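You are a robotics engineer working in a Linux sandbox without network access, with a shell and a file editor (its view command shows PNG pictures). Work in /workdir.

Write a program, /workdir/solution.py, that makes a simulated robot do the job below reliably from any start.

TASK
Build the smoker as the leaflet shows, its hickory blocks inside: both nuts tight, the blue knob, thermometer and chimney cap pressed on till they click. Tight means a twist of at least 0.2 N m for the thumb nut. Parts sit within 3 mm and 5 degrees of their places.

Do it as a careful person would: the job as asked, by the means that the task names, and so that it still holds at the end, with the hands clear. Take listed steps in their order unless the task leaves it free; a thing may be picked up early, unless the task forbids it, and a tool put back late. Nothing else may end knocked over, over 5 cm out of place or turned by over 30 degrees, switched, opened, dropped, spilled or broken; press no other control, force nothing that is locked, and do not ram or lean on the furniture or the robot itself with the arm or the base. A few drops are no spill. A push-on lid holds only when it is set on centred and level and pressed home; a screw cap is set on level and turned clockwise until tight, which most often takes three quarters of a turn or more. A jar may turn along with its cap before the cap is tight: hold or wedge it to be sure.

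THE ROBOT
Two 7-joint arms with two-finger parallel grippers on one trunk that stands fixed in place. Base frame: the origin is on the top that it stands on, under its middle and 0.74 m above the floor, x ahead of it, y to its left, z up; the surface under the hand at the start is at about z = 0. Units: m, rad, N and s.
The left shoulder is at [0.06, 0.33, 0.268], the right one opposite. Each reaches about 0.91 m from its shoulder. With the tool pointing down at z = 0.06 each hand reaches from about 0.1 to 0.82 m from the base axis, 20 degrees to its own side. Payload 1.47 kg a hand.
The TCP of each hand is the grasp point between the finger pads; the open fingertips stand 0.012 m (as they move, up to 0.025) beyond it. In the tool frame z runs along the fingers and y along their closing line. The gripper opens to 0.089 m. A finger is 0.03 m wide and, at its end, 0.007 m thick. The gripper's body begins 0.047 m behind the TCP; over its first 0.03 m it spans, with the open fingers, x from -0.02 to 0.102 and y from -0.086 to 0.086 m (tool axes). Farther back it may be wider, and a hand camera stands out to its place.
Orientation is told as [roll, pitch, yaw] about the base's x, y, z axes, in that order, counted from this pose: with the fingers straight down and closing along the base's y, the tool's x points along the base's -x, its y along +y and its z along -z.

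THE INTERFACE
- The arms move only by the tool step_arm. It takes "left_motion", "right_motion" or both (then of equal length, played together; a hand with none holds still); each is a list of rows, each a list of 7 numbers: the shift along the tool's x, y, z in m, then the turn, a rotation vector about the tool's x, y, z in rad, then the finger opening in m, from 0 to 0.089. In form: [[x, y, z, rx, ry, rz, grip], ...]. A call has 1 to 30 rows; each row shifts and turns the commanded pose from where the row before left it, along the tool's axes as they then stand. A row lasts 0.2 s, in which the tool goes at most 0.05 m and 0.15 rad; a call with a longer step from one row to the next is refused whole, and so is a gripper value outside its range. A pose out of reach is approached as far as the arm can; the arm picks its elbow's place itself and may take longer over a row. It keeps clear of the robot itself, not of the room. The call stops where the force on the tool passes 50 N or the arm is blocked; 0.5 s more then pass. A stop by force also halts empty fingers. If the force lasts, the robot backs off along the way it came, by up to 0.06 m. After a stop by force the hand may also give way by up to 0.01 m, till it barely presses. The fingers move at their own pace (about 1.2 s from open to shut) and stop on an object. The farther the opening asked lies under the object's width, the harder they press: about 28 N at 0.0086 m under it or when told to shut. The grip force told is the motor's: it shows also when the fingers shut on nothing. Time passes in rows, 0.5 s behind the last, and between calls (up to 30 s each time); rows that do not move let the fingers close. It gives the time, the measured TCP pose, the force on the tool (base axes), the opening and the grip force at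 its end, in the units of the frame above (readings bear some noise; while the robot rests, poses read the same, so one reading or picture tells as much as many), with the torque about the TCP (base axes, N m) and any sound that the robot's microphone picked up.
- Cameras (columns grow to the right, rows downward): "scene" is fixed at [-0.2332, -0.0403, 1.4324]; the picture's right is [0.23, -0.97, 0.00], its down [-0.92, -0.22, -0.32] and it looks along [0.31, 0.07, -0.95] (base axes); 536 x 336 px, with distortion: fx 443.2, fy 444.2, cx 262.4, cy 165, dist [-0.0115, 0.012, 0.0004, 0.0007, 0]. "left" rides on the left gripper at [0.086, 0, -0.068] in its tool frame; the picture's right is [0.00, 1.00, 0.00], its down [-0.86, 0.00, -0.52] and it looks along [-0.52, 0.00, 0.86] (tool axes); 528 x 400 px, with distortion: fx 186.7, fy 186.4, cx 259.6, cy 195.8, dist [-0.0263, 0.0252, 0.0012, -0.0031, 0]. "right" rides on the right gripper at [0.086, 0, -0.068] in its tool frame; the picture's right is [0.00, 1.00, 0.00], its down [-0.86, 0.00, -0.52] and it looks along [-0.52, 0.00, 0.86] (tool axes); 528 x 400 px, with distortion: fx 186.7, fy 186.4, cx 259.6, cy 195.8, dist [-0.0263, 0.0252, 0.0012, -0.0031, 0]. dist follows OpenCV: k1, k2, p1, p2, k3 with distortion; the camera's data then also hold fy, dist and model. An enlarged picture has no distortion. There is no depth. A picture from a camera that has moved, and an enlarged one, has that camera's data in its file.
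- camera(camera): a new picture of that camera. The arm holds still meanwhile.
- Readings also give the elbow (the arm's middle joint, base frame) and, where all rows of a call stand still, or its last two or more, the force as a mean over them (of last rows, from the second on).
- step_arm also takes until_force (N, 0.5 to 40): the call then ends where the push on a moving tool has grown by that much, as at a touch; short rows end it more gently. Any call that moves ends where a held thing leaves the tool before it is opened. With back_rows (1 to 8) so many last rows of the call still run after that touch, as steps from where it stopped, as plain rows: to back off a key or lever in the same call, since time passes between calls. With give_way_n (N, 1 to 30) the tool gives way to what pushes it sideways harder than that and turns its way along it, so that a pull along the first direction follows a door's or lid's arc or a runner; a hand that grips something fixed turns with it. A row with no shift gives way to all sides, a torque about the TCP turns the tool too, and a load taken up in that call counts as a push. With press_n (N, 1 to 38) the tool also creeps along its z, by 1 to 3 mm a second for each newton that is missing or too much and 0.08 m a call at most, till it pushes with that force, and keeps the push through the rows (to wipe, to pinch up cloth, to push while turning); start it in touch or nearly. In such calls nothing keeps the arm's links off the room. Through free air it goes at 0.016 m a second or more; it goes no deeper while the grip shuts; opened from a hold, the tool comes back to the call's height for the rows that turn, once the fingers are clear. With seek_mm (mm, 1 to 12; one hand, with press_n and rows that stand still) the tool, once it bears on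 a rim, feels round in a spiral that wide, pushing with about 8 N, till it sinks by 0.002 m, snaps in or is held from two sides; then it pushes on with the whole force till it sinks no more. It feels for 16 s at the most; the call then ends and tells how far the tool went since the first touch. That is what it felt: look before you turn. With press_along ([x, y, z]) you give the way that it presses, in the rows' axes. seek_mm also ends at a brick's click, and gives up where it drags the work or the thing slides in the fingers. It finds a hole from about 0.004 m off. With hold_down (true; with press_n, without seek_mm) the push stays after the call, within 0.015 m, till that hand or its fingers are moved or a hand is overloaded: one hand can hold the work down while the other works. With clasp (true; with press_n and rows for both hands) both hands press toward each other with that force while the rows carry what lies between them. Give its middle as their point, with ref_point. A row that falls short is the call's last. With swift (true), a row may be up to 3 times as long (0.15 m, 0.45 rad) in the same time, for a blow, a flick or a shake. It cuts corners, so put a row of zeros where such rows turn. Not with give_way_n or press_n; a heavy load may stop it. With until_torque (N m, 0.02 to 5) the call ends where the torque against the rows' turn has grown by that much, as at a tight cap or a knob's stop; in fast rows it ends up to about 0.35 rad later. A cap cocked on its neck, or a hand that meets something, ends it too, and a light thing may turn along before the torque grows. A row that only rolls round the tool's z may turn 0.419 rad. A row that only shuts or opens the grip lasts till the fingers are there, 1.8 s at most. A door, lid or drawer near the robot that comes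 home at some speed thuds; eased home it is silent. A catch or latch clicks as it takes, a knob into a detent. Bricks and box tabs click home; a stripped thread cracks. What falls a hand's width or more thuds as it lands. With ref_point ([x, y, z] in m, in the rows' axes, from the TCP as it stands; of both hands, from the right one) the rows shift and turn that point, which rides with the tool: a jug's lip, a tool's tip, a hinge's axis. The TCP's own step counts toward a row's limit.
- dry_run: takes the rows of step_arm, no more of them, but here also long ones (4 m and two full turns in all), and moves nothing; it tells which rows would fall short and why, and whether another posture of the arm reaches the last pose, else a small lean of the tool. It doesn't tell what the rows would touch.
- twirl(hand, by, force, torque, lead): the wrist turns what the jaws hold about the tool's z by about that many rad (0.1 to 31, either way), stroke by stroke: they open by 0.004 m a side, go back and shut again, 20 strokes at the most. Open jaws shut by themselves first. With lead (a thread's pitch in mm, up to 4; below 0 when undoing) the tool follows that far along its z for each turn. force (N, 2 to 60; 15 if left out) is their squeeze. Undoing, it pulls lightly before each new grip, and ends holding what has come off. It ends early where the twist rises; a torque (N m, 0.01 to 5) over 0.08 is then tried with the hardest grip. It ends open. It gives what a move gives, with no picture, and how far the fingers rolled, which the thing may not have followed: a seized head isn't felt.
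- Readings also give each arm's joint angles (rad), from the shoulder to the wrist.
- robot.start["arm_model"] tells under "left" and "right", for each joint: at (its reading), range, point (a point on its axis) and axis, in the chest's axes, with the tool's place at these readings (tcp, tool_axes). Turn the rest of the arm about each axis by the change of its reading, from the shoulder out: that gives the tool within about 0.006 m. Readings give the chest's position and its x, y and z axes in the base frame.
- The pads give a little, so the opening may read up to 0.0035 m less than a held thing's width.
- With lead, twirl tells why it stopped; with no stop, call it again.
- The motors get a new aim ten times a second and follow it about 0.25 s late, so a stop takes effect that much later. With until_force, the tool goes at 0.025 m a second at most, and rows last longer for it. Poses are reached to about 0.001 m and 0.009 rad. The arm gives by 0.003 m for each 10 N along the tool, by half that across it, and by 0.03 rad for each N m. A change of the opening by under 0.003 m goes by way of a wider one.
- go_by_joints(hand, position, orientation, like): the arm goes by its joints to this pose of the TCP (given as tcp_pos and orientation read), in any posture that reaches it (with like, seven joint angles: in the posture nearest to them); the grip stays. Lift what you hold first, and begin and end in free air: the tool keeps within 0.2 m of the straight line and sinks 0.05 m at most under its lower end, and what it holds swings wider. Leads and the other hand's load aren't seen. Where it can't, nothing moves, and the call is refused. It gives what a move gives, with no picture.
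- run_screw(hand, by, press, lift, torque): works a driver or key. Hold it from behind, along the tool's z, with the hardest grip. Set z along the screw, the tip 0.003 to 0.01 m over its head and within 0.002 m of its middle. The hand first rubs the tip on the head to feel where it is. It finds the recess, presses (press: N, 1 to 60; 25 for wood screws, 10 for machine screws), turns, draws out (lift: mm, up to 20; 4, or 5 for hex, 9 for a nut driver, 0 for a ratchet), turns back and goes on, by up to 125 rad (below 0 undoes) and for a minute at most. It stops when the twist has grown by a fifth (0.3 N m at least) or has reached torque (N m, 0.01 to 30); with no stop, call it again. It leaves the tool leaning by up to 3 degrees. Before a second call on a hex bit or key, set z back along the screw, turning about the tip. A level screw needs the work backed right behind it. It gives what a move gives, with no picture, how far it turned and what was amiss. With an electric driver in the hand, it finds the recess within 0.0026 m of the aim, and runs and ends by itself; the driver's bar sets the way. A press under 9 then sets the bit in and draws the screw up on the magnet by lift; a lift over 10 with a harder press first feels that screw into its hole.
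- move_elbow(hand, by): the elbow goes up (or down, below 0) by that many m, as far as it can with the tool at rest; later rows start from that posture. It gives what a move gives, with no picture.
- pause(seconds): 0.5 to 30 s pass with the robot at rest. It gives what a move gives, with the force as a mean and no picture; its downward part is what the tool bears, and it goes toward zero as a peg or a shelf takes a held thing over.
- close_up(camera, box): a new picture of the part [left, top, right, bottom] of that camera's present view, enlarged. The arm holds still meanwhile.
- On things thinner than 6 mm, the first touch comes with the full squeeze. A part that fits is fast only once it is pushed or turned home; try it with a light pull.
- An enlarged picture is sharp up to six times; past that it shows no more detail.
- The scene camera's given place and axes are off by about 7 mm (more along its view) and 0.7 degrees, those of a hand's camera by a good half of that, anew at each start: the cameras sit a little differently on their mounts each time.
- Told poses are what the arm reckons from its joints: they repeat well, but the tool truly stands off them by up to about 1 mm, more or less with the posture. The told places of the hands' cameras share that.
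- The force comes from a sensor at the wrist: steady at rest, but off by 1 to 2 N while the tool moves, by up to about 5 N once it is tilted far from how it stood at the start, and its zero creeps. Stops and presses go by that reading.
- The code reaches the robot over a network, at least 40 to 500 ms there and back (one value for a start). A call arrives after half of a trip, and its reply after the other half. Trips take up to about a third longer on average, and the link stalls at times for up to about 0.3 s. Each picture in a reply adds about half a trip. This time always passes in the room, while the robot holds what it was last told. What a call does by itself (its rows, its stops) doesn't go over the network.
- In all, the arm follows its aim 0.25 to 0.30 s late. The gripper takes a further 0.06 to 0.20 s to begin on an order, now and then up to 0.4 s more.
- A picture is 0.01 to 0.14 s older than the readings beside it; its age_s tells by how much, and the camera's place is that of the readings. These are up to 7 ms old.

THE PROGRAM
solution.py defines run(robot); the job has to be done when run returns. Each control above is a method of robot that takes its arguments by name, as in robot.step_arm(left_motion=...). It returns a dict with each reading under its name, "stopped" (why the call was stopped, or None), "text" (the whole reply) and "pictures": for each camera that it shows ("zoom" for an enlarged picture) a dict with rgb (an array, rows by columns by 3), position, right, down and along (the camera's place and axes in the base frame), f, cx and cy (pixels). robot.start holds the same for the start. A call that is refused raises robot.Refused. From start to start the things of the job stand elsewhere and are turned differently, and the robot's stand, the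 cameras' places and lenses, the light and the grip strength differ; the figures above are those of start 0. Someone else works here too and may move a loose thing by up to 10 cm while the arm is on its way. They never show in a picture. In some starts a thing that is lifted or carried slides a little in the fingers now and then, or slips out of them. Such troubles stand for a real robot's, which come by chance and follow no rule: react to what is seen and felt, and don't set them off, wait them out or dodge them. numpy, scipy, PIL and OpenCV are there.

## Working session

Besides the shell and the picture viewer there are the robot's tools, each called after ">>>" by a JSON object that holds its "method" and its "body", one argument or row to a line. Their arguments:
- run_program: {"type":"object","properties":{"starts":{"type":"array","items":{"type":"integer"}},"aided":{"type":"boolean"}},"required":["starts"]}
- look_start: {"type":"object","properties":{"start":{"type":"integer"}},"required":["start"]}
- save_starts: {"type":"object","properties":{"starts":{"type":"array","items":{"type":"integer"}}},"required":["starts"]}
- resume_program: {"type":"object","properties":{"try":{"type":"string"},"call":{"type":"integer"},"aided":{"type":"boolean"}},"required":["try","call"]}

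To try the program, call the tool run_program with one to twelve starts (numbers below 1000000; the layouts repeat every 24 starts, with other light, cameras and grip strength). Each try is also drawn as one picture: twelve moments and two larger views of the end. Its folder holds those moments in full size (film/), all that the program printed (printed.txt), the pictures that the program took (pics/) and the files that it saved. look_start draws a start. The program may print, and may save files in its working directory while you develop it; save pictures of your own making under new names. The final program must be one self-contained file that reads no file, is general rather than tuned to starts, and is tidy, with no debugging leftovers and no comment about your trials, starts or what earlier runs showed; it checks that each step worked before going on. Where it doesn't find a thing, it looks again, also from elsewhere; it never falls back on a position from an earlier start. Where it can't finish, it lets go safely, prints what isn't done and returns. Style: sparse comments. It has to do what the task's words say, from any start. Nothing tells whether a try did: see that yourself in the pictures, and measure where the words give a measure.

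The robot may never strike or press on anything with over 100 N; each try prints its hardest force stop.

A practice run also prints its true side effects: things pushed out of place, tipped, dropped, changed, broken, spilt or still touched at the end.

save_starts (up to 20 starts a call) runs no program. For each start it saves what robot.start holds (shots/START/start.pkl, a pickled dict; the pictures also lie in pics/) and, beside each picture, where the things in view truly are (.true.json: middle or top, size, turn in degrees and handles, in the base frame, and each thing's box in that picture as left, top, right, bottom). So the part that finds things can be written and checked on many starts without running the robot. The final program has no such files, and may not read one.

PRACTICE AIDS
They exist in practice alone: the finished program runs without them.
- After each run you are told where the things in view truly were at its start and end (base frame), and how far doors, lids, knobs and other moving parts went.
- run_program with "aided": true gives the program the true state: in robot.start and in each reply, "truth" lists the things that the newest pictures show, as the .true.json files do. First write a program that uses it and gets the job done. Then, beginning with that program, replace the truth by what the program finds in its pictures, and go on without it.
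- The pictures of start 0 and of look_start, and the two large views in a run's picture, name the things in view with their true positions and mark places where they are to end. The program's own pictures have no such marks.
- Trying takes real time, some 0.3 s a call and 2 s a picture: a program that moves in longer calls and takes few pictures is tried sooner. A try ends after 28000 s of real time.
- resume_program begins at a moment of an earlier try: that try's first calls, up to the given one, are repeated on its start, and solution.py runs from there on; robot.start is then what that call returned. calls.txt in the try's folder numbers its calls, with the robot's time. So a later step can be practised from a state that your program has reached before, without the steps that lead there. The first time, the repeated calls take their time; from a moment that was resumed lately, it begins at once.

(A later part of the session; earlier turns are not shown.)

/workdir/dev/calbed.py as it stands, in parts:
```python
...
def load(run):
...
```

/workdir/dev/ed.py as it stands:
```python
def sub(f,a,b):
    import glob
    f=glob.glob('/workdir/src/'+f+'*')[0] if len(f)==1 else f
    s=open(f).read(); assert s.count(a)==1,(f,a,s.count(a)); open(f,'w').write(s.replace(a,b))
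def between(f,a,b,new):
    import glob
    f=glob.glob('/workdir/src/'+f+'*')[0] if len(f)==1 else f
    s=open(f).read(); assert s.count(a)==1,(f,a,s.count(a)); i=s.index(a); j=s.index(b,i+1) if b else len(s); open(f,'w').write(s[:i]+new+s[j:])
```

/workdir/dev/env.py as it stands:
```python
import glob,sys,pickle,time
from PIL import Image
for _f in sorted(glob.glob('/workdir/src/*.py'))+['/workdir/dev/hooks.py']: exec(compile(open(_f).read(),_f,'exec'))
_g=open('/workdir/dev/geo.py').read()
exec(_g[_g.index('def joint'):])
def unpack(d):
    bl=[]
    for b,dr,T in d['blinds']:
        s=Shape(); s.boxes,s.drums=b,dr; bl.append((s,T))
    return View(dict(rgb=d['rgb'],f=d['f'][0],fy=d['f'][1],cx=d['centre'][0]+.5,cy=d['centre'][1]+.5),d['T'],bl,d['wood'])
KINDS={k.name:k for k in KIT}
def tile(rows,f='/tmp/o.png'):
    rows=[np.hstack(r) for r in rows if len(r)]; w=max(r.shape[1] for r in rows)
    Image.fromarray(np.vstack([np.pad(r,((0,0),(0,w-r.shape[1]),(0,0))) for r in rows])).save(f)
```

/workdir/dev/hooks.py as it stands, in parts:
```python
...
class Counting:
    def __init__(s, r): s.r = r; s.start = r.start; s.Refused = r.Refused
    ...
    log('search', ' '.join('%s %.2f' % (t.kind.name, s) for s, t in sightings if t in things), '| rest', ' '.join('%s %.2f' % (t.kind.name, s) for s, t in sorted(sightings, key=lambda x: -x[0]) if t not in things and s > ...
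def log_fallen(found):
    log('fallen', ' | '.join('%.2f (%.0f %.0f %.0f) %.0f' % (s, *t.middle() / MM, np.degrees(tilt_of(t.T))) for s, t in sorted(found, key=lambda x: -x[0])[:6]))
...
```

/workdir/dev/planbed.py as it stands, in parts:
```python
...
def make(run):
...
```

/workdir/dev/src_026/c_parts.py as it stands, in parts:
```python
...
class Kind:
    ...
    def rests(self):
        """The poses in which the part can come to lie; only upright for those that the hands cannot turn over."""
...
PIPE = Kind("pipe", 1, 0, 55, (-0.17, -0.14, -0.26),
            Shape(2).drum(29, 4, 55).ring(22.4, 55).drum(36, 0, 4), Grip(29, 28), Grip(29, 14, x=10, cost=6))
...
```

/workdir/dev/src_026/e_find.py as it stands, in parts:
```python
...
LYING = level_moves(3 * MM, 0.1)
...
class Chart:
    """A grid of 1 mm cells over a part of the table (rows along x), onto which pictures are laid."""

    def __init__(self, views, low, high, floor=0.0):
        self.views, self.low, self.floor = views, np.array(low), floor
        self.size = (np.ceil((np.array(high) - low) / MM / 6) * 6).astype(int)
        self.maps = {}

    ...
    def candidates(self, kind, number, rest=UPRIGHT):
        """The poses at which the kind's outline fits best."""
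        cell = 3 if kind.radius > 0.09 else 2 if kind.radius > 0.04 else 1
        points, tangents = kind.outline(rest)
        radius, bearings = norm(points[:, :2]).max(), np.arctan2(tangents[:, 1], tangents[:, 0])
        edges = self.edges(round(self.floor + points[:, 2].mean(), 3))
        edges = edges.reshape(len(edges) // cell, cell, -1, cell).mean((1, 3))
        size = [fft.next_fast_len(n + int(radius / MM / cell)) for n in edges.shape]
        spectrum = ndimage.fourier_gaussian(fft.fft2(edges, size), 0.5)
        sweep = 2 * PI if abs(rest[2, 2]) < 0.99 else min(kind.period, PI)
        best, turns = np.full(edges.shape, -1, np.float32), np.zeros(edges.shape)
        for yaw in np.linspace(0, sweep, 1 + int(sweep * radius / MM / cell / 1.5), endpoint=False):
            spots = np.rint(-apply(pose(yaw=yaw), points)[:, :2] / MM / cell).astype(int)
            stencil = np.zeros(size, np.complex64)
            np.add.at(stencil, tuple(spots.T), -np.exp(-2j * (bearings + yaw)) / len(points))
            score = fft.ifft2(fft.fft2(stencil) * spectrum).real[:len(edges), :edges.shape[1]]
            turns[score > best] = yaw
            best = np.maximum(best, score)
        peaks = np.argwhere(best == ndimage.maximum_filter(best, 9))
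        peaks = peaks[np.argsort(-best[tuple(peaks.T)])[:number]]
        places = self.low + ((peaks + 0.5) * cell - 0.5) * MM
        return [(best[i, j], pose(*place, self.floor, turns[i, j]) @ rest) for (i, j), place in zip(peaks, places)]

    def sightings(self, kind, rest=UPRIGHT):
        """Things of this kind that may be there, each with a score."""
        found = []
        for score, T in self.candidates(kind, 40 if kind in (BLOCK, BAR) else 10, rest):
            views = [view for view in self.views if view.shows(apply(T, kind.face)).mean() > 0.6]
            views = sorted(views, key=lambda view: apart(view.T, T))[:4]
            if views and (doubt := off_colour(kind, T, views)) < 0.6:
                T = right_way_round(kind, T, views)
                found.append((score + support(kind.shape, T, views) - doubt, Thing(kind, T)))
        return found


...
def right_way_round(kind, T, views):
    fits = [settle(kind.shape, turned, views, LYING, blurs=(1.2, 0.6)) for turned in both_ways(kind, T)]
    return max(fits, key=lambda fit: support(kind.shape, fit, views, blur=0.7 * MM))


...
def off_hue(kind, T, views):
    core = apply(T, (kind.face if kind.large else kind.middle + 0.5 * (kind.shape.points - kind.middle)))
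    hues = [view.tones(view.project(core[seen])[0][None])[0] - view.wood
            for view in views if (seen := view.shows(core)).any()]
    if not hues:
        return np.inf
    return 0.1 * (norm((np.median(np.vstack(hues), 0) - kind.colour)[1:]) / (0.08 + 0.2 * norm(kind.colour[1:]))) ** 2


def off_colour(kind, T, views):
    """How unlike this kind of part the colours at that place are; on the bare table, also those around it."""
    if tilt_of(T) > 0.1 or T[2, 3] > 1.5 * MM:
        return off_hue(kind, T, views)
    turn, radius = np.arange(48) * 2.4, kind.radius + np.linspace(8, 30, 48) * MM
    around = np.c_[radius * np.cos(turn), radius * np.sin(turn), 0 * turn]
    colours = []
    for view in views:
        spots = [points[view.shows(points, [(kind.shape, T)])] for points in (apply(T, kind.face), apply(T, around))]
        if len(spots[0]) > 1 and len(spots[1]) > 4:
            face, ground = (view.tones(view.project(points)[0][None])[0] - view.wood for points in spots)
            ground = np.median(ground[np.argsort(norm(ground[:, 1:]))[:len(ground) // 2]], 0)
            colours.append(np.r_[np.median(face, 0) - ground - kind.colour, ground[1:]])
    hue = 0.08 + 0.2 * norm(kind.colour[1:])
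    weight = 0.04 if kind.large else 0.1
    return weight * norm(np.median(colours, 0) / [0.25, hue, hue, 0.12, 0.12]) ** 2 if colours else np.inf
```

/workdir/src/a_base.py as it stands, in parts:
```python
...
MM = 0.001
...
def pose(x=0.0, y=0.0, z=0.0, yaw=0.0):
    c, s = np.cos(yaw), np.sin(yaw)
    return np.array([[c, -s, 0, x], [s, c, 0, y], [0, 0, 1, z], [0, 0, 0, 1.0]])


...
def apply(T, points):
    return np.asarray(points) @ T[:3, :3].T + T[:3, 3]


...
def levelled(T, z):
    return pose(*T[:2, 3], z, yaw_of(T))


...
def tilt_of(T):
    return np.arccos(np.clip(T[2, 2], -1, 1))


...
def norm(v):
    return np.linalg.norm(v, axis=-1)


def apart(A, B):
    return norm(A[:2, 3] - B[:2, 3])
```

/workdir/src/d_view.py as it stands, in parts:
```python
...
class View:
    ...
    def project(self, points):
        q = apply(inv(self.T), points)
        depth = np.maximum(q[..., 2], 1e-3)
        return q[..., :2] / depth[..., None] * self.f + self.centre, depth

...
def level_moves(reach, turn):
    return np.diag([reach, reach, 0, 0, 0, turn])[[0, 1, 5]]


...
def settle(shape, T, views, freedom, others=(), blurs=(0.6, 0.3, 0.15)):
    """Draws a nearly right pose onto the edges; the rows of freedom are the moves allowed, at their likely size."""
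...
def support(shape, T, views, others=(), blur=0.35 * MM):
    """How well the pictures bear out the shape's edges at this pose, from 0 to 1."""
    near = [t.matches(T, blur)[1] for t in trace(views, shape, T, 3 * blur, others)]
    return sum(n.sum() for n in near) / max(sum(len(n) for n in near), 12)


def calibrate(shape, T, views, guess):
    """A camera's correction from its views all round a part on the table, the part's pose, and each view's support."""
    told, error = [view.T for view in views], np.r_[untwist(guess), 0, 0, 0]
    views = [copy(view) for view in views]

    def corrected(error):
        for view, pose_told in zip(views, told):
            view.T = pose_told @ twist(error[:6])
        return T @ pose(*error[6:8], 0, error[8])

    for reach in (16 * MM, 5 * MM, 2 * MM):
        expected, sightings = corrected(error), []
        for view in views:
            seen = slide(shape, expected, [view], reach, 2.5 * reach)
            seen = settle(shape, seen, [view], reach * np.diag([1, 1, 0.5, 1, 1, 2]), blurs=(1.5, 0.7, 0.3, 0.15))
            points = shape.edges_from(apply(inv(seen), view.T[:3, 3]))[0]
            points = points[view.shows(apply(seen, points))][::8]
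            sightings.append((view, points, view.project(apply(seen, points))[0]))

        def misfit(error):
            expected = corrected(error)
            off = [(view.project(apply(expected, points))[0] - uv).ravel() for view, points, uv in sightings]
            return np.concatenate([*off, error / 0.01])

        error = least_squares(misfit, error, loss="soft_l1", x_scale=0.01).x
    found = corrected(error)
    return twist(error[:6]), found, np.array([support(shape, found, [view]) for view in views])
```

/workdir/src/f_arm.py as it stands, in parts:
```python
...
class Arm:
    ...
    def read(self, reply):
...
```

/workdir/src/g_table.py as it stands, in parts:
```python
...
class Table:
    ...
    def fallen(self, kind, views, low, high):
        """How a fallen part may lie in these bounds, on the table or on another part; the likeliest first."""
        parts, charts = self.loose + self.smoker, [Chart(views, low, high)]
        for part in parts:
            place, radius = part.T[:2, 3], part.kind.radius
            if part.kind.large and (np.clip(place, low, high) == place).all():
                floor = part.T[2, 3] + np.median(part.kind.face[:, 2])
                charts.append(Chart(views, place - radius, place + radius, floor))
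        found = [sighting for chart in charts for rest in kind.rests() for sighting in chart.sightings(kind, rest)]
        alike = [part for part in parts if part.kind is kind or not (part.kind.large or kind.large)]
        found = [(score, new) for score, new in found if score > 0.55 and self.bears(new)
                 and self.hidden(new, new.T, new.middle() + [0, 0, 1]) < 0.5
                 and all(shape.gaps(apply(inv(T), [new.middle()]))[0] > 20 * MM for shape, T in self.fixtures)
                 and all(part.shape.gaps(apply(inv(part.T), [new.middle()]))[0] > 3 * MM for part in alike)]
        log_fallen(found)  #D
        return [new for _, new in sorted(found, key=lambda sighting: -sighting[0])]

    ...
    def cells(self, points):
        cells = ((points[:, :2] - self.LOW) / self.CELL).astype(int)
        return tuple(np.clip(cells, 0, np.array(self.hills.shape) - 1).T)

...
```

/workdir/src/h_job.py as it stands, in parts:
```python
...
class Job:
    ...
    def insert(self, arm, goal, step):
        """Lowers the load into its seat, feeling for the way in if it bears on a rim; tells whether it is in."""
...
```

```bash
cd /workdir && cat > /tmp/t.py <<'EOF'
exec(open('/workdir/dev/env.py').read())
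for f in ['029_start87/close005_pipe','029_start87/close009_pipe','029_start87/close043_nut','029_start87/close031_thermometer','029_start87/close047_bar','029_start100/close004_pipe','029_start100/close045_bar']:
    d=pickle.load(open('runs/%s.pkl'%f,'rb')); views=[unpack(v) for v in d['views']]; k=KINDS[d['kind']]; T=levelled(d['T'],0)
    print(f)
    for v in views:
        M=np.diag([3*MM,3*MM,3*MM,0.001,0.001,0.05]); F=settle(k.shape,T,[v],M,blurs=(2,1,.5,.25,.15)); G=settle(k.shape,T,[v],LYING,blurs=(2,1,.5,.25,.15))
        print('  ',(v.T[:3,3]-T[:3,3])/MM,(F-T)[:3,3]/MM,round(support(k.shape,F,[v]),2),(G-T)[:3,3]/MM,round(support(k.shape,G,[v]),2),v.f)
EOF
python3 /tmp/t.py
```

```text
029_start87/close005_pipe
   [ 42.58  76.79 187.05] [-0.02  0.05  0.46] 0.77 [-0.23 -0.14  0.  ] 0.75 [845.8 845.8]
   [ 76.61 -44.39 187.35] [ 1.2  -0.7   0.63] 0.76 [ 1.01 -0.5   0.  ] 0.73 [840.7 840.7]
   [-78.82  42.34 187.04] [-0.94 -1.1   0.78] 0.77 [-0.69 -1.44  0.  ] 0.69 [840.7 840.7]
029_start87/close009_pipe
   [ 43.45  77.1  187.45] [0.16 0.45 0.54] 0.76 [-0.08  0.23  0.  ] 0.74 [850.1 850.1]
   [ 77.4  -43.99 187.24] [ 1.16 -0.44  0.61] 0.77 [ 0.98 -0.24  0.  ] 0.74 [840.7 840.7]
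   [-78.04  42.45 187.03] [-0.72 -0.57  0.78] 0.78 [-0.48 -0.92  0.  ] 0.7 [840.7 840.7]
029_start87/close043_nut
   [ 44.15  79.09 165.04] [-0.08  1.06 -1.35] 0.76 [0.34 1.71 0.  ] 0.76 [1090.5 1090.5]
   [-77.64  44.74 165.14] [ 0.03  0.2  -0.43] 0.81 [-0.19  0.3   0.  ] 0.81 [1090.5 1090.5]
   [ 77.49 -42.51 165.54] [ 1.1   1.76 -0.55] 0.8 [1.26 0.2  0.  ] 0.44 [1090.5 1090.5]
029_start87/close031_thermometer
   [ 78.45 -43.38 171.5 ] [ 0.33 -0.12  0.18] 0.76 [ 0.24 -0.08  0.  ] 0.75 [1057.4 1057.4]
   [ 44.29  78.96 171.61] [-1.17 -1.49 -4.15] 0.75 [-0.08 -0.02  0.  ] 0.81 [1056. 1056.]
   [-44.28 -77.94 171.79] [ 1.22  1.2  -3.52] 0.76 [ 0.69 -0.02  0.  ] 0.8 [1056. 1056.]
029_start87/close047_bar
   [ 76.61  47.26 181.45] [1.1  1.18 0.63] 0.76 [0.85 1.07 0.  ] 0.74 [690.2 690.2]
   [ 45.95 -75.17 181.23] [ 1.2  -0.21  0.79] 0.73 [0.97 0.14 0.  ] 0.7 [716.4 716.4]
   [-44.59  78.42 181.74] [-0.58  1.05  0.41] 0.72 [-0.51  0.89  0.  ] 0.71 [723.3 723.3]
029_start100/close004_pipe
   [ 91.82   1.29 189.46] [-0.09  0.09  0.84] 0.84 [-0.57  0.06  0.  ] 0.8 [850.9 850.9]
   [  0.23  91.87 188.85] [ 0.01 -0.24  0.3 ] 0.84 [ 0.03 -0.43  0.  ] 0.83 [850.9 850.9]
   [  1.34 -91.27 188.96] [ 0.02 -0.1   0.5 ] 0.82 [0.   0.21 0.  ] 0.8 [850.1 850.1]
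029_start100/close045_bar
   [ 46.67 -79.1  183.86] [-0.04 -0.06  0.74] 0.83 [-0.17  0.19  0.  ] 0.81 [647.3 647.3]
   [ 77.86  46.08 183.16] [0.24 0.12 0.61] 0.84 [ 0.02 -0.09  0.  ] 0.82 [784.4 784.4]
   [-80.28  44.42 182.96] [0.22 0.01 0.42] 0.81 [ 0.38 -0.04  0.  ] 0.81 [652.9 652.9]
```

```bash
cd /workdir && cat dev/calbed.py; sed -n '/^def trace/,/^def support/p' src/d_view.py; cat > dev/fallbed.py <<'EOF'
__name__='x'
exec(open('/workdir/dev/planbed.py').read())
def case(run,vf,name,true,moved={}):
    job=make(run); t=job.table; k=KINDS[name]
    views=[unpack(d) for d in pickle.load(open('/workdir/runs/%s/%s.pkl'%(run,vf),'rb'))]
    for n,xy in moved.items(): next(x for x in t.loose if x.kind.name==n).T=pose(*xy)
    return job,t,k,views
EOF
cat > /tmp/t.py <<'EOF'
exec(open('/workdir/dev/fallbed.py').read())
rows=[]
for vf,name,true in (('views048','spacer',(0.387,0.114)),('views052','spacer',(0.387,0.114)),('views034','nut',(0.465,-0.109))):
    job,t,k,views=case('029_start100',vf,name,true); true=np.array(true)
    ch=Chart(views,true-0.25,true+0.25)
    for rest in k.rests():
        c=ch.candidates(k,300,rest); hits=[(i,round(float(s),2),T) for i,(s,T) in enumerate(c) if norm(apply(T,k.middle)[:2]-true)<0.008]
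        print(name,round(np.degrees(tilt_of(rest))),[h[:2] for h in hits],'top',round(float(c[0][0]),2),round(float(c[9][0]),2),[ (round(support(k.shape,right_way_round(k,h[2],views),views),2),round(off_colour(k,h[2],views),2)) for h in hits])
    r=[]
    for v in views:
        u=v.project(np.r_[true,0.009])[0]; r.append(cv2.resize(cv2.getRectSubPix(v.rgb,(80,80),tuple(u)),None,fx=4,fy=4,interpolation=cv2.INTER_CUBIC))
    rows.append(r)
tile(rows)
EOF
python3 /tmp/t.py
```

```text
exec(open('/workdir/dev/env.py').read())
def load(run):
    st=pickle.load(open(f'/workdir/runs/{run}/state00.pkl','rb'))
    L=[l for l in open(f'/workdir/runs/{run}/log.txt') if 'calibration' in l]
    calls=[l.split()[0] for l in open(f'/workdir/runs/{run}/calls.txt') if 'close_up' in l]
    fs=sorted(glob.glob(f'/workdir/runs/{run}/pics/*_zoom.json'))
    out={0:([],[]),1:([],[])}
    sv=[unpack(d) for d in pickle.load(open(f'/workdir/runs/{run}/survey.pkl','rb'))]
    ends={l.split()[4]:int(l[1:].split()[0]) for l in L}
    names={l.split()[4]:' '.join(l.split('[')[1].split()[5:]) for l in L}
    owners=[(int(l.split()[4]=='left'),j) for j,l in enumerate(L) for _ in l.split('[')[-1].split(']')[0].split()]; last={k:j for k,j in owners}
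    for f in fs:
        n=int(f.split('/')[-1][:3])
        if not owners: break
        p={k:(np.array(v) if isinstance(v,list) else v) for k,v in json.load(open(f)).items()}; p['rgb']=np.array(Image.open(f[:-4]+'png').convert('RGB'))
        T=twist([*p['position'],*Rotation.from_matrix(np.c_[p['right'],p['down'],p['along']]).as_rotvec()])
        v=View(p,T,[(gripper(89)[0],T@inv(MOUNT))]+sv[0].blinds[1:])
        m=[s for s in sv if s.rgb.shape==v.rgb.shape and (s.rgb==v.rgb).all()]
        if m:
            k=int(np.argmin([abs(a['shift']@T@a['correction']-m[0].T).max() for a in st['arms']])); out[k][0].append(v)
        else:
            k,j=owners.pop(0)
            if last[k]==j: out[k][1].append(v)
    things={n:T for n,T in st['smoker']+st['loose']}
    return [(out[k][0],out[k][1][-4:],names[s],st['arms'][k]) for k,s in enumerate(('right','left'))],things,st
if __name__=='__main__':
  for run in sorted(glob.glob('/workdir/runs/018*')):
    run=run.split('/')[-1]; arms,things,st=load(run)
    for survey,views,name,a in arms:
        shape=KINDS[name].shape; T0=things[name]; pts=apply(T0,shape.points)
        for dz in (-7,0,7):
            vs=[copy(v) for v in views]; dist=[copy(v) for v in survey if v.shows(pts).mean()>.8]
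            pre=inv(MOUNT)@pose(z=dz*MM)@MOUNT
            for v in vs+dist: v.T=v.T@pre
            t=time.time(); c,T=calibrate(shape,T0,vs+dist)
            print(run[-2:],name,dz,(untwist(pre@c)/MM).round(1),np.array([support(shape,T,[v]) for v in vs]),len(dist),round(time.time()-t,1))
def trace(views, shape, T, reach, others=()):
    found = (Traces(view, shape, T, reach, others) for view in views)
    return [t for t in found if len(t.points)]


def own_moves(shape, T, moves):
    """Small moves (rows) along and about the base's axes, in a part's own; a round part's spin is left out."""
    return (np.reshape(moves, (-1, 3)) @ T[:3, :3]).reshape(-1, 6) * [1, 1, 1, 1, 1, not shape.round]


def scan(shape, T, views, spans, others=()):
    """The best pose on a grid of small moves; the rows of spans are the largest moves either way."""
    spans = own_moves(shape, T, spans)
    reaches = np.array([norm(span[:3] + np.cross(span[3:], shape.points)).max() for span in spans])
    step = max(reaches[0] / 8, 0.3 * MM)
    counts = 2 * np.minimum(np.ceil(reaches / step - 0.1), 8).astype(int) + 1
    moves = np.stack(np.meshgrid(*(np.linspace(-1, 1, n) for n in counts)), -1).reshape(-1, len(spans)) @ spans
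    traces = trace(views, shape, T, 1.2 * reaches[0] + reaches[-1], others)
    if not traces:
        return T
    return T @ twist(moves[np.argmax(sum(t.scores(T, moves, 0.7 * step) for t in traces))])


def level_moves(reach, turn):
    return np.diag([reach, reach, 0, 0, 0, turn])[[0, 1, 5]]


def slide(shape, T, views, reach, turn, others=()):
    return scan(shape, T, views, level_moves(reach, turn), others)


def settle(shape, T, views, freedom, others=(), blurs=(0.6, 0.3, 0.15)):
    """Draws a nearly right pose onto the edges; the rows of freedom are the moves allowed, at their likely size."""
    freedom, gone = own_moves(shape, T, freedom), np.zeros(len(freedom))
    for blur in np.array(blurs) * MM:
        traces = trace(views, shape, T, 4 * blur, others)
        for _ in range(6):
            H, g = np.eye(len(freedom)), -gone
            for t in traces:
                off, near, sigma = t.matches(T, blur)
                J, weight = t.slopes(T) @ freedom.T, near / (near + 0.15) / sigma ** 2
                H, g = H + J.T @ (J * weight[:, None]), g + J.T @ (weight * off)
            step = np.linalg.solve(H, g)
            T, gone = T @ twist(step @ freedom), gone + step
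    return T


def evidence(shape, T, views, blur=0.35 * MM):
    """The spots of the pictures that show the shape's edges less those that do not; edges that coincide count once."""
    total = 0
    for t in trace(views, shape, T, 3 * blur):
        uv = t.view.project(apply(T, t.points))[0]
        crowd = np.maximum(1 - norm(uv[:, None] - uv) / (shape.spacing * MM * t.scale[:, None]), 0).sum(1)
        total += ((t.matches(T, blur)[1] - 0.3) / crowd).sum()
    return total


def support(shape, T, views, others=(), blur=0.35 * MM):
spacer 0 [(39, 0.26)] top 0.69 0.38 [(np.float64(0.32), np.float64(0.22))]
spacer 90 [(74, 0.49)] top 0.74 0.6 [(np.float64(0.54), np.float64(0.07))]
spacer 0 [(50, 0.24)] top 0.72 0.36 [(np.float64(0.3), np.float64(0.21))]
spacer 90 [(79, 0.48), (93, 0.48)] top 0.69 0.61 [(np.float64(0.46), np.float64(0.18)), (np.float64(0.58), np.float64(0.03))]
nut 0 [(191, 0.15), (208, 0.14)] top 0.65 0.29 [(np.float64(0.31), np.float64(0.08)), (np.float64(0.29), np.float64(0.12))]
nut 90 [(53, 0.57), (62, 0.57)] top 0.7 0.64 [(np.float64(0.51), np.float64(0.04)), (np.float64(0.46), np.float64(0.04))]
nut 180 [] top 0.7 0.28 []
```

View /tmp/o.png

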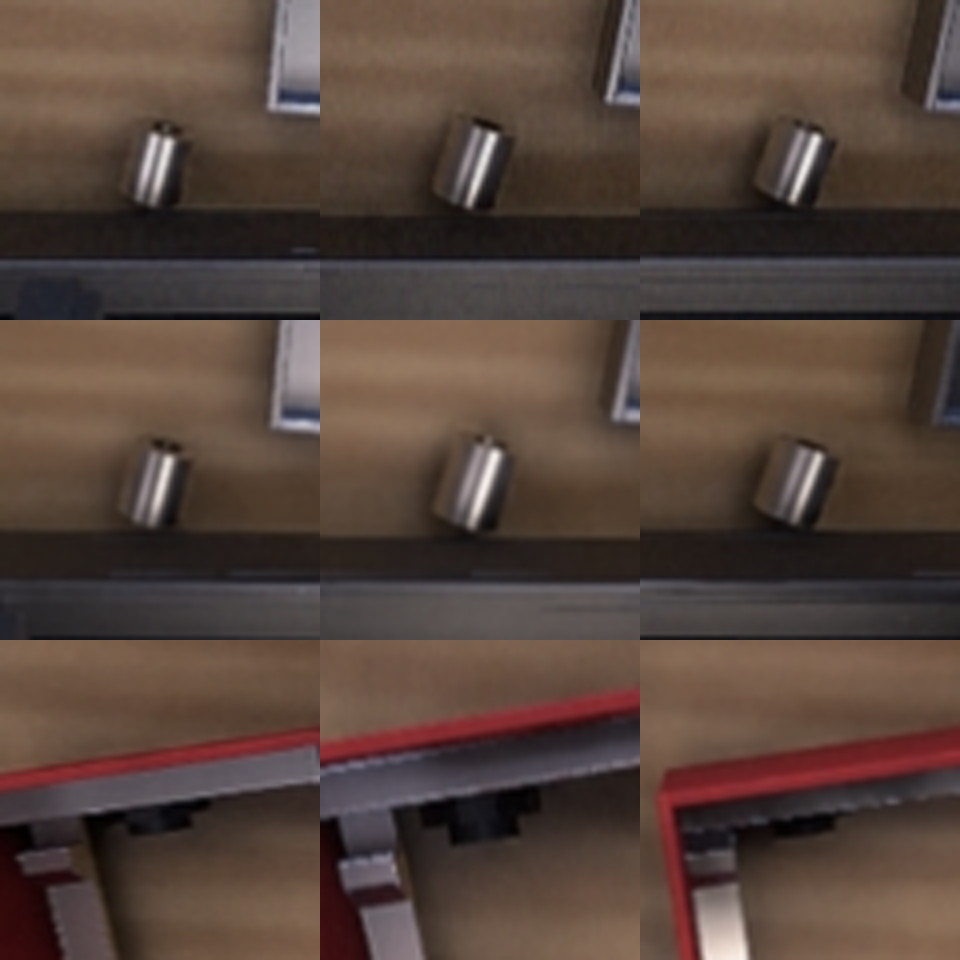

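```bash
cd /workdir && cat > /tmp/e.py <<'EOF'
exec(open('dev/ed.py').read())
sub('e','''    def __init__(self, views, low, high, floor=0.0):
        self.views, self.low, self.floor = views, np.array(low), floor
''','''    def __init__(self, views, low, high, floor=0.0, vacant=None):
        self.views, self.low, self.floor, self.vacant = views, np.array(low), floor, vacant
''')
between('e','''        peaks = np.argwhere(best''','''    def sightings''','''        peaks = best == ndimage.maximum_filter(best, 9)
        places = np.insert(self.low + ((np.argwhere(peaks) + 0.5) * cell - 0.5) * MM, 2, self.floor, axis=1)
        scores, turns = best[peaks] * (self.vacant(places) if self.vacant else 1), turns[peaks]
        return [(scores[k], pose(*places[k], turns[k]) @ rest) for k in np.argsort(-scores)[:number] if scores[k] > 0]

''')
between('g','''        parts, charts = self.loose''','''        log_fallen''','''        def vacant(places):
            gaps = self.gaps(places + [0, 0, 6 * MM])
            return (gaps > 3.5 * MM) & np.where(places[:, 2] > 0, gaps < 9 * MM, self.inland[self.cells(places)] > 0)

        charts = [Chart(views, low, high, 0, vacant)]
        for part in self.loose + self.smoker:
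            place, radius = part.T[:2, 3], part.kind.radius
            if part.kind.large and (np.clip(place, low, high) == place).all():
                floor = part.T[2, 3] + np.median(part.kind.face[:, 2])
                charts.append(Chart(views, place - radius, place + radius, floor, vacant))
        found = [sighting for chart in charts for rest in kind.rests() for sighting in chart.sightings(kind, rest)]
''')
sub('g','''        return [new for _, new in sorted(found, key=lambda sighting: -sighting[0])]''','''        return [new for score, new in sorted(found, key=lambda sighting: -sighting[0]) if score > 0.55]''')
sub('d','''def calibrate(''','''def borne_out(shape, T, views):
    """Each picture's support for a pose, given the play in the arm's reckoning from one picture to the next."""
    fits = [settle(shape, T, [view], level_moves(MM, 0.005), blurs=(1, 0.5, 0.25)) for view in views]
    return np.array([support(shape, fit, [view]) - (apart(fit, T) / 0.008) ** 2 for fit, view in zip(fits, views)])


def calibrate(''')
sub('d','np.array([support(shape, found, [view]) for view in views])','borne_out(shape, found, views)')
between('e','''    return 0.1 * (norm((np.median(np.vstack(hues)''','''def off_colour''','''    hue = np.median(np.vstack(hues), 0)[1:]
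    mirrored = norm(hue) + 0.08 if kind is PIPE else np.inf
    return 0.1 * (min(norm(hue - kind.colour[1:]), mirrored) / (0.08 + 0.2 * norm(kind.colour[1:]))) ** 2


''')
EOF
python3 /tmp/e.py; cat > /tmp/t.py <<'EOF'
exec(open('/workdir/dev/fallbed.py').read())
mv={'cap':(0.477,0.237),'thermometer':(0.356,0),'knob':(0.324,-0.058)}
for run,vf,name,true,m in (('029_start100','views048','spacer',(0.387,0.114),{**mv,'bar':(0.24,-0.15,0,2.087)}),('029_start100','views052','spacer',(0.387,0.114),{**mv,'bar':(0.24,-0.15,0,2.087)}),('029_start100','views034','nut',(0.465,-0.109),mv),('029_start87','views004','pipe',(0.366,0.102),{})):
    job,t,k,views=case(run,vf,name,true,m); true=np.array(true)
    t.loose.remove(min((x for x in t.loose if x.kind is k),key=lambda x:apart(x.T,t.smoker[0].T))); t0=time.time()
    print(name,true); t.fallen(k,views,true-0.25,true+0.25); print(time.time()-t0)
for f in sorted(glob.glob('/workdir/runs/02[2-9]*/close*.pkl')):
    d=pickle.load(open(f,'rb')); views=[unpack(v) for v in d['views']]; k=KINDS[d['kind']]; T=d['T']
    if '102' in f and int(f.split('close')[1][:3])>100: continue
    print(f[14:-4],apply(T,k.middle).round(3).tolist(),round(np.degrees(tilt_of(T))),'sup %.2f'%support(k.shape,T,views),borne_out(k.shape,T,views),'hue %.2f'%off_hue(k,T,views))
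EOF
python3 /tmp/t.py
```

```text
spacer [0.39 0.11]
      fallen 1.03 (332 198 23) 90 | 0.92 (245 200 9) 90 | 0.88 (448 70 13) 90 | 0.87 (440 -19 13) 90 | 0.87 (448 70 13) 90 | 0.86 (413 -18 13) 90
3.0140137672424316
spacer [0.39 0.11]
      fallen 0.92 (443 41 13) 90 | 0.88 (436 10 13) 90 | 0.88 (436 10 13) 90 | 0.86 (410 11 13) 90 | 0.86 (443 40 13) 90 | 0.85 (441 67 13) 90
2.862337589263916
nut [ 0.47 -0.11]
      fallen 1.05 (227 71 13) 90 | 1.00 (242 63 28) 90 | 0.93 (441 69 17) 90 | 0.92 (441 69 17) 90 | 0.90 (441 74 17) 90 | 0.90 (408 33 17) 90
3.13044810295105
pipe [0.37 0.1 ]
      fallen 1.55 (365 102 28) 0 | 1.14 (428 -131 20) 94 | 1.11 (427 -99 20) 94 | 1.06 (368 335 16) 94 | 0.98 (368 334 18) 94 | 0.98 (371 322 18) 94
5.7749505043029785
022_start67/close004_spacer [-0.093, 0.137, 0.009] 90 sup 0.00 [] hue inf
022_start67/close005_spacer [0.058, 0.055, 0.01] 90 sup 0.81 [0.83 0.79 0.83] hue 0.00
022_start67/close010_spacer [0.064, 0.063, 0.011] 0 sup 0.80 [0.82 0.85 0.87] hue 0.07
022_start67/close020_spacer [0.325, -0.009, 0.143] 0 sup 0.20 [0.11 0.1  0.09] hue 3.92
022_start67/close022_spacer [0.314, -0.05, 0.133] 0 sup 0.86 [0.83 0.92 0.88] hue 0.17
022_start67/close032_bar [0.324, 0.032, 0.171] 27 sup 0.83 [0.87 0.83 0.8 ] hue 0.04
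022_start67/close041_nut [0.113, 0.132, 0.008] 179 sup 0.63 [0.67 0.67 0.64] hue 0.00
022_start67/close044_nut [0.111, 0.139, 0.009] 180 sup 0.59 [0.6  0.63 0.58] hue 0.00
022_start67/close047_nut [0.112, 0.152, 0.005] 179 sup 0.67 [0.68] hue 0.00
022_start67/close050_nut [0.102, 0.153, 0.004] 1 sup 0.65 [0.77 0.71 0.66] hue 0.00
022_start67/close058_nut [0.102, 0.153, 0.008] 179 sup 0.65 [0.72 0.7  0.65] hue 0.00
022_start67/close061_nut [0.102, 0.16, 0.008] 179 sup 0.62 [0.73 0.65 0.71] hue 0.00
022_start67/close064_nut [0.096, 0.155, 0.008] 179 sup 0.60 [0.7  0.65 0.7 ] hue 0.00
022_start67/close067_nut [0.103, 0.153, 0.008] 179 sup 0.60 [0.68 0.66 0.71] hue 0.00
022_start67/close072_nut [0.151, -0.059, 0.014] 90 sup 0.74 [0.75 0.74 0.77] hue 0.00
023_start78/close021_block [0.144, 0.279, 0.012] 1 sup 0.68 [0.69] hue 0.01
023_start78/close024_block [0.144, 0.279, 0.014] 0 sup 0.00 [] hue inf
023_start78/close025_block [0.25, 0.101, 0.024] 90 sup 0.27 [0.27 0.21 0.31] hue 0.09
023_start78/close026_block [0.134, 0.133, 0.013] 89 sup 0.44 [0.43 0.5  0.52] hue inf
023_start78/close028_block [0.144, 0.279, 0.014] 0 sup 0.00 [] hue inf
023_start78/close029_block [0.134, 0.143, 0.021] 84 sup 0.27 [0.15 0.15 0.45] hue 0.02
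023_start78/close030_block [0.252, 0.114, 0.025] 98 sup 0.22 [0.29 0.15 0.22] hue 0.04
023_start78/close034_block [0.144, 0.279, 0.014] 0 sup 0.00 [] hue inf
023_start78/close035_block [0.134, 0.133, 0.013] 0 sup 0.56 [0.55 0.73 0.68] hue 0.04
023_start78/close047_block [0.143, 0.279, 0.013] 2 sup 0.73 [0.73] hue 0.17
023_start78/close052_block [0.143, 0.279, 0.012] 1 sup 0.67 [0.68] hue 0.01
023_start78/close055_block [0.144, 0.279, 0.014] 0 sup 0.00 [] hue inf
023_start78/close056_block [0.252, 0.117, 0.023] 91 sup 0.24 [0.37 0.17 0.14] hue 0.00
023_start78/close057_block [0.237, 0.044, 0.025] 102 sup 0.23 [0.26 0.23 0.14] hue 0.03
023_start78/close059_block [0.144, 0.279, 0.014] 0 sup 0.00 [] hue inf
023_start78/close060_block [0.251, 0.278, 0.026] 6 sup 0.48 [0.43 0.53] hue 0.25
023_start78/close061_block [0.252, 0.115, 0.025] 80 sup 0.25 [0.39 0.15 0.2 ] hue 0.02
023_start78/close063_block [0.143, 0.279, 0.014] 0 sup 0.00 [] hue inf
023_start78/close064_block [0.385, -0.356, 0.003] 96 sup 0.42 [0.41 0.38 0.63] hue 0.41
023_start78/close065_block [0.454, 0.683, 0.015] 6 sup 0.50 [0.54 0.73 0.31] hue 0.35
023_start78/close067_block [0.143, 0.278, 0.014] 0 sup 0.00 [] hue inf
023_start78/close068_block [0.454, 0.683, 0.015] 6 sup 0.48 [0.55 0.71 0.3 ] hue 0.35
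023_start78/close069_block [0.392, -0.029, 0.072] 89 sup 0.47 [0.52 0.54 0.38] hue 2.24
023_start78/close071_block [0.143, 0.279, 0.014] 0 sup 0.00 [] hue inf
023_start78/close072_block [0.447, 0.683, 0.015] 6 sup 0.45 [0.5  0.64 0.22] hue 0.32
023_start78/close073_block [0.451, 0.655, 0.014] 6 sup 0.50 [0.56 0.29 0.65] hue 0.55
023_start89/close098_bar [0.258, -0.295, 0.006] 0 sup 0.81 [0.73 0.87 0.87] hue 0.00
023_start89/close105_bar [0.259, -0.295, 0.007] 0 sup 0.82 [0.74 0.86 0.88] hue 0.00
023_start90/close005_knob [0.116, 0.138, 0.01] 0 sup 0.74 [0.76 0.77 0.71] hue 0.03
023_start90/close020_block [0.19, 0.294, 0.012] 95 sup 0.60 [0.74 0.55 0.58] hue 0.02
023_start90/close025_block [0.429, 0.275, 0.013] 1 sup 0.61 [0.7  0.53 0.66] hue 0.00
023_start90/close085_lid [0.31, 0.424, 0.135] 0 sup 0.62 [0.68 0.71 0.54] hue 0.00
023_start95/close086_spacer [0.262, 0.139, 0.132] 1 sup 0.71 [0.81 0.74 0.88] hue 0.01
023_start95/close093_bar [0.079, -0.166, 0.006] 1 sup 0.77 [0.82 0.78 0.77] hue 0.00
023_start99/close097_thermometer [0.19, -0.204, 0.01] 1 sup 0.78 [0.77 0.84 0.74] hue 0.00
026_start102/close094_nut [0.092, 0.218, 0.007] 0 sup 0.74 [0.83 0.8  0.8 ] hue 0.00
026_start102/close098_nut [0.092, 0.217, 0.007] 0 sup 0.73 [0.82 0.81 0.8 ] hue 0.00
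026_start85/close066_lid [0.249, 0.343, 0.033] 0 sup 0.68 [0.71 0.68 0.65] hue 0.02
026_start87/close062_grate [0.493, 0.187, 0.013] 0 sup 0.73 [0.76 0.74 0.75] hue 0.15
026_start98/close030_block [0.124, -0.187, 0.014] 1 sup 0.68 [0.65 0.72 0.77] hue 0.00
028_start114/close027_block [0.365, -0.057, 0.014] 1 sup 0.57 [0.57 0.49 0.73] hue 0.00
029_start100/close004_pipe [0.531, 0.346, 0.028] 0 sup 0.80 [0.84 0.83 0.82] hue 0.04
029_start100/close008_cap [0.477, 0.237, 0.015] 0 sup 0.87 [0.88 0.89 0.89] hue 0.00
029_start100/close012_thermometer [0.356, -0.0, 0.01] 2 sup 0.82 [0.81 0.81 0.85] hue 0.01
029_start100/close016_knob [0.313, -0.122, 0.011] 179 sup 0.79 [0.8  0.81 0.81] hue 0.02
029_start100/close021_knob [0.328, -0.059, 0.013] 86 sup 0.74 [0.81 0.7  0.82] hue 0.00
029_start100/close026_knob [0.338, -0.058, 0.013] 86 sup 0.70 [0.68 0.88 0.74] hue 0.00
029_start100/close031_knob [0.324, -0.058, 0.01] 1 sup 0.74 [0.82 0.7  0.75] hue 0.00
029_start100/close035_nut [0.254, 0.081, 0.01] 179 sup 0.47 [0.47 0.46 0.46] hue 0.37
029_start100/close036_nut [0.419, -0.249, 0.013] 93 sup 0.47 [0.42 0.68 0.41] hue 0.16
029_start100/close037_nut [0.478, 0.082, 0.018] 91 sup 0.28 [0.21 0.23 0.4 ] hue 0.45
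029_start100/close039_nut [0.421, -0.248, 0.013] 90 sup 0.49 [0.6  0.65 0.38] hue 0.15
029_start100/close040_nut [0.454, -0.243, 0.011] 91 sup 0.48 [0.51 0.88 0.31] hue 0.68
029_start100/close041_nut [0.261, 0.082, 0.007] 172 sup 0.35 [0.24 0.5  0.37] hue inf
029_start100/close045_bar [0.24, -0.15, 0.006] 1 sup 0.81 [0.83 0.87 0.83] hue 0.01
029_start100/close049_spacer [0.214, 0.135, 0.018] 85 sup 0.35 [0.13 0.47 0.34] hue 0.00
029_start100/close050_spacer [0.318, 0.295, 0.022] 7 sup 0.62 [0.65 0.66 0.64] hue inf
029_start100/close051_spacer [0.587, 0.071, 0.013] 92 sup 0.38 [0.44 0.37 0.33] hue 0.00
029_start100/close053_spacer [0.316, 0.295, 0.022] 2 sup 0.65 [0.62 0.74 0.62] hue inf
029_start100/close054_spacer [0.214, 0.136, 0.017] 87 sup 0.33 [0.16 0.4  0.38] hue 0.00
029_start100/close055_spacer [0.586, 0.071, 0.008] 93 sup 0.45 [0.42 0.45 0.56] hue 0.01
029_start87/close005_pipe [0.366, 0.103, 0.028] 0 sup 0.49 [0.77 0.65 0.7 ] hue 0.07
029_start87/close006_pipe [0.429, -0.129, 0.03] 93 sup 0.45 [0.45 0.49 0.41] hue 0.58
029_start87/close007_pipe [0.428, -0.109, 0.01] 86 sup 0.49 [0.41 0.51 0.6 ] hue 0.39
029_start87/close009_pipe [0.366, 0.102, 0.027] 0 sup 0.50 [0.75 0.7  0.65] hue 0.07
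029_start87/close010_pipe [0.336, 0.302, 0.016] 96 sup 0.45 [0.46 0.48 0.46] hue 0.07
029_start87/close011_pipe [0.361, 0.318, 0.012] 89 sup 0.31 [0.3  0.35 0.33] hue 0.17
029_start87/close013_pipe [0.366, 0.102, 0.027] 1 sup 0.49 [0.68 0.58 0.48] hue 0.09
029_start87/close014_pipe [0.321, 0.312, 0.015] 90 sup 0.35 [0.25 0.45 0.55] hue 0.17
029_start87/close015_pipe [0.364, 0.321, 0.015] 92 sup 0.46 [0.4  0.51 0.48] hue 0.17
029_start87/close017_pipe [0.365, 0.102, 0.027] 1 sup 0.48 [0.66 0.65 0.47] hue 0.07
029_start87/close018_pipe [0.329, 0.313, 0.015] 92 sup 0.38 [0.36 0.38 0.44] hue 0.12
029_start87/close019_pipe [0.537, -0.355, 0.076] 92 sup 0.47 [0.37 0.71 0.35] hue 0.33
029_start87/close021_pipe [0.366, 0.102, 0.027] 0 sup 0.50 [0.69 0.69 0.54] hue 0.08
029_start87/close022_pipe [0.428, -0.077, 0.016] 92 sup 0.48 [0.47 0.48 0.49] hue 0.45
029_start87/close023_pipe [0.426, -0.108, 0.01] 92 sup 0.55 [0.53 0.63 0.59] hue 0.53
029_start87/close027_cap [0.463, -0.333, 0.014] 1 sup 0.61 [0.86 0.7  0.8 ] hue 0.03
029_start87/close031_thermometer [0.519, 0.087, 0.01] 1 sup 0.73 [0.77 0.81 0.8 ] hue 0.00
029_start87/close035_knob [0.454, 0.077, 0.014] 87 sup 0.66 [0.64 0.84 0.67] hue 0.02
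029_start87/close039_knob [0.4, 0.084, 0.008] 2 sup 0.54 [0.73 0.68 0.6 ] hue 0.02
029_start87/close043_nut [0.302, 0.037, 0.007] 1 sup 0.57 [0.74 0.81 0.42] hue 0.02
029_start87/close047_bar [0.493, -0.202, 0.004] 1 sup 0.61 [0.61 0.67 0.63] hue 0.07
029_start87/close051_spacer [0.26, 0.081, 0.009] 2 sup 0.47 [0.71 0.71 0.63] hue 0.00
```

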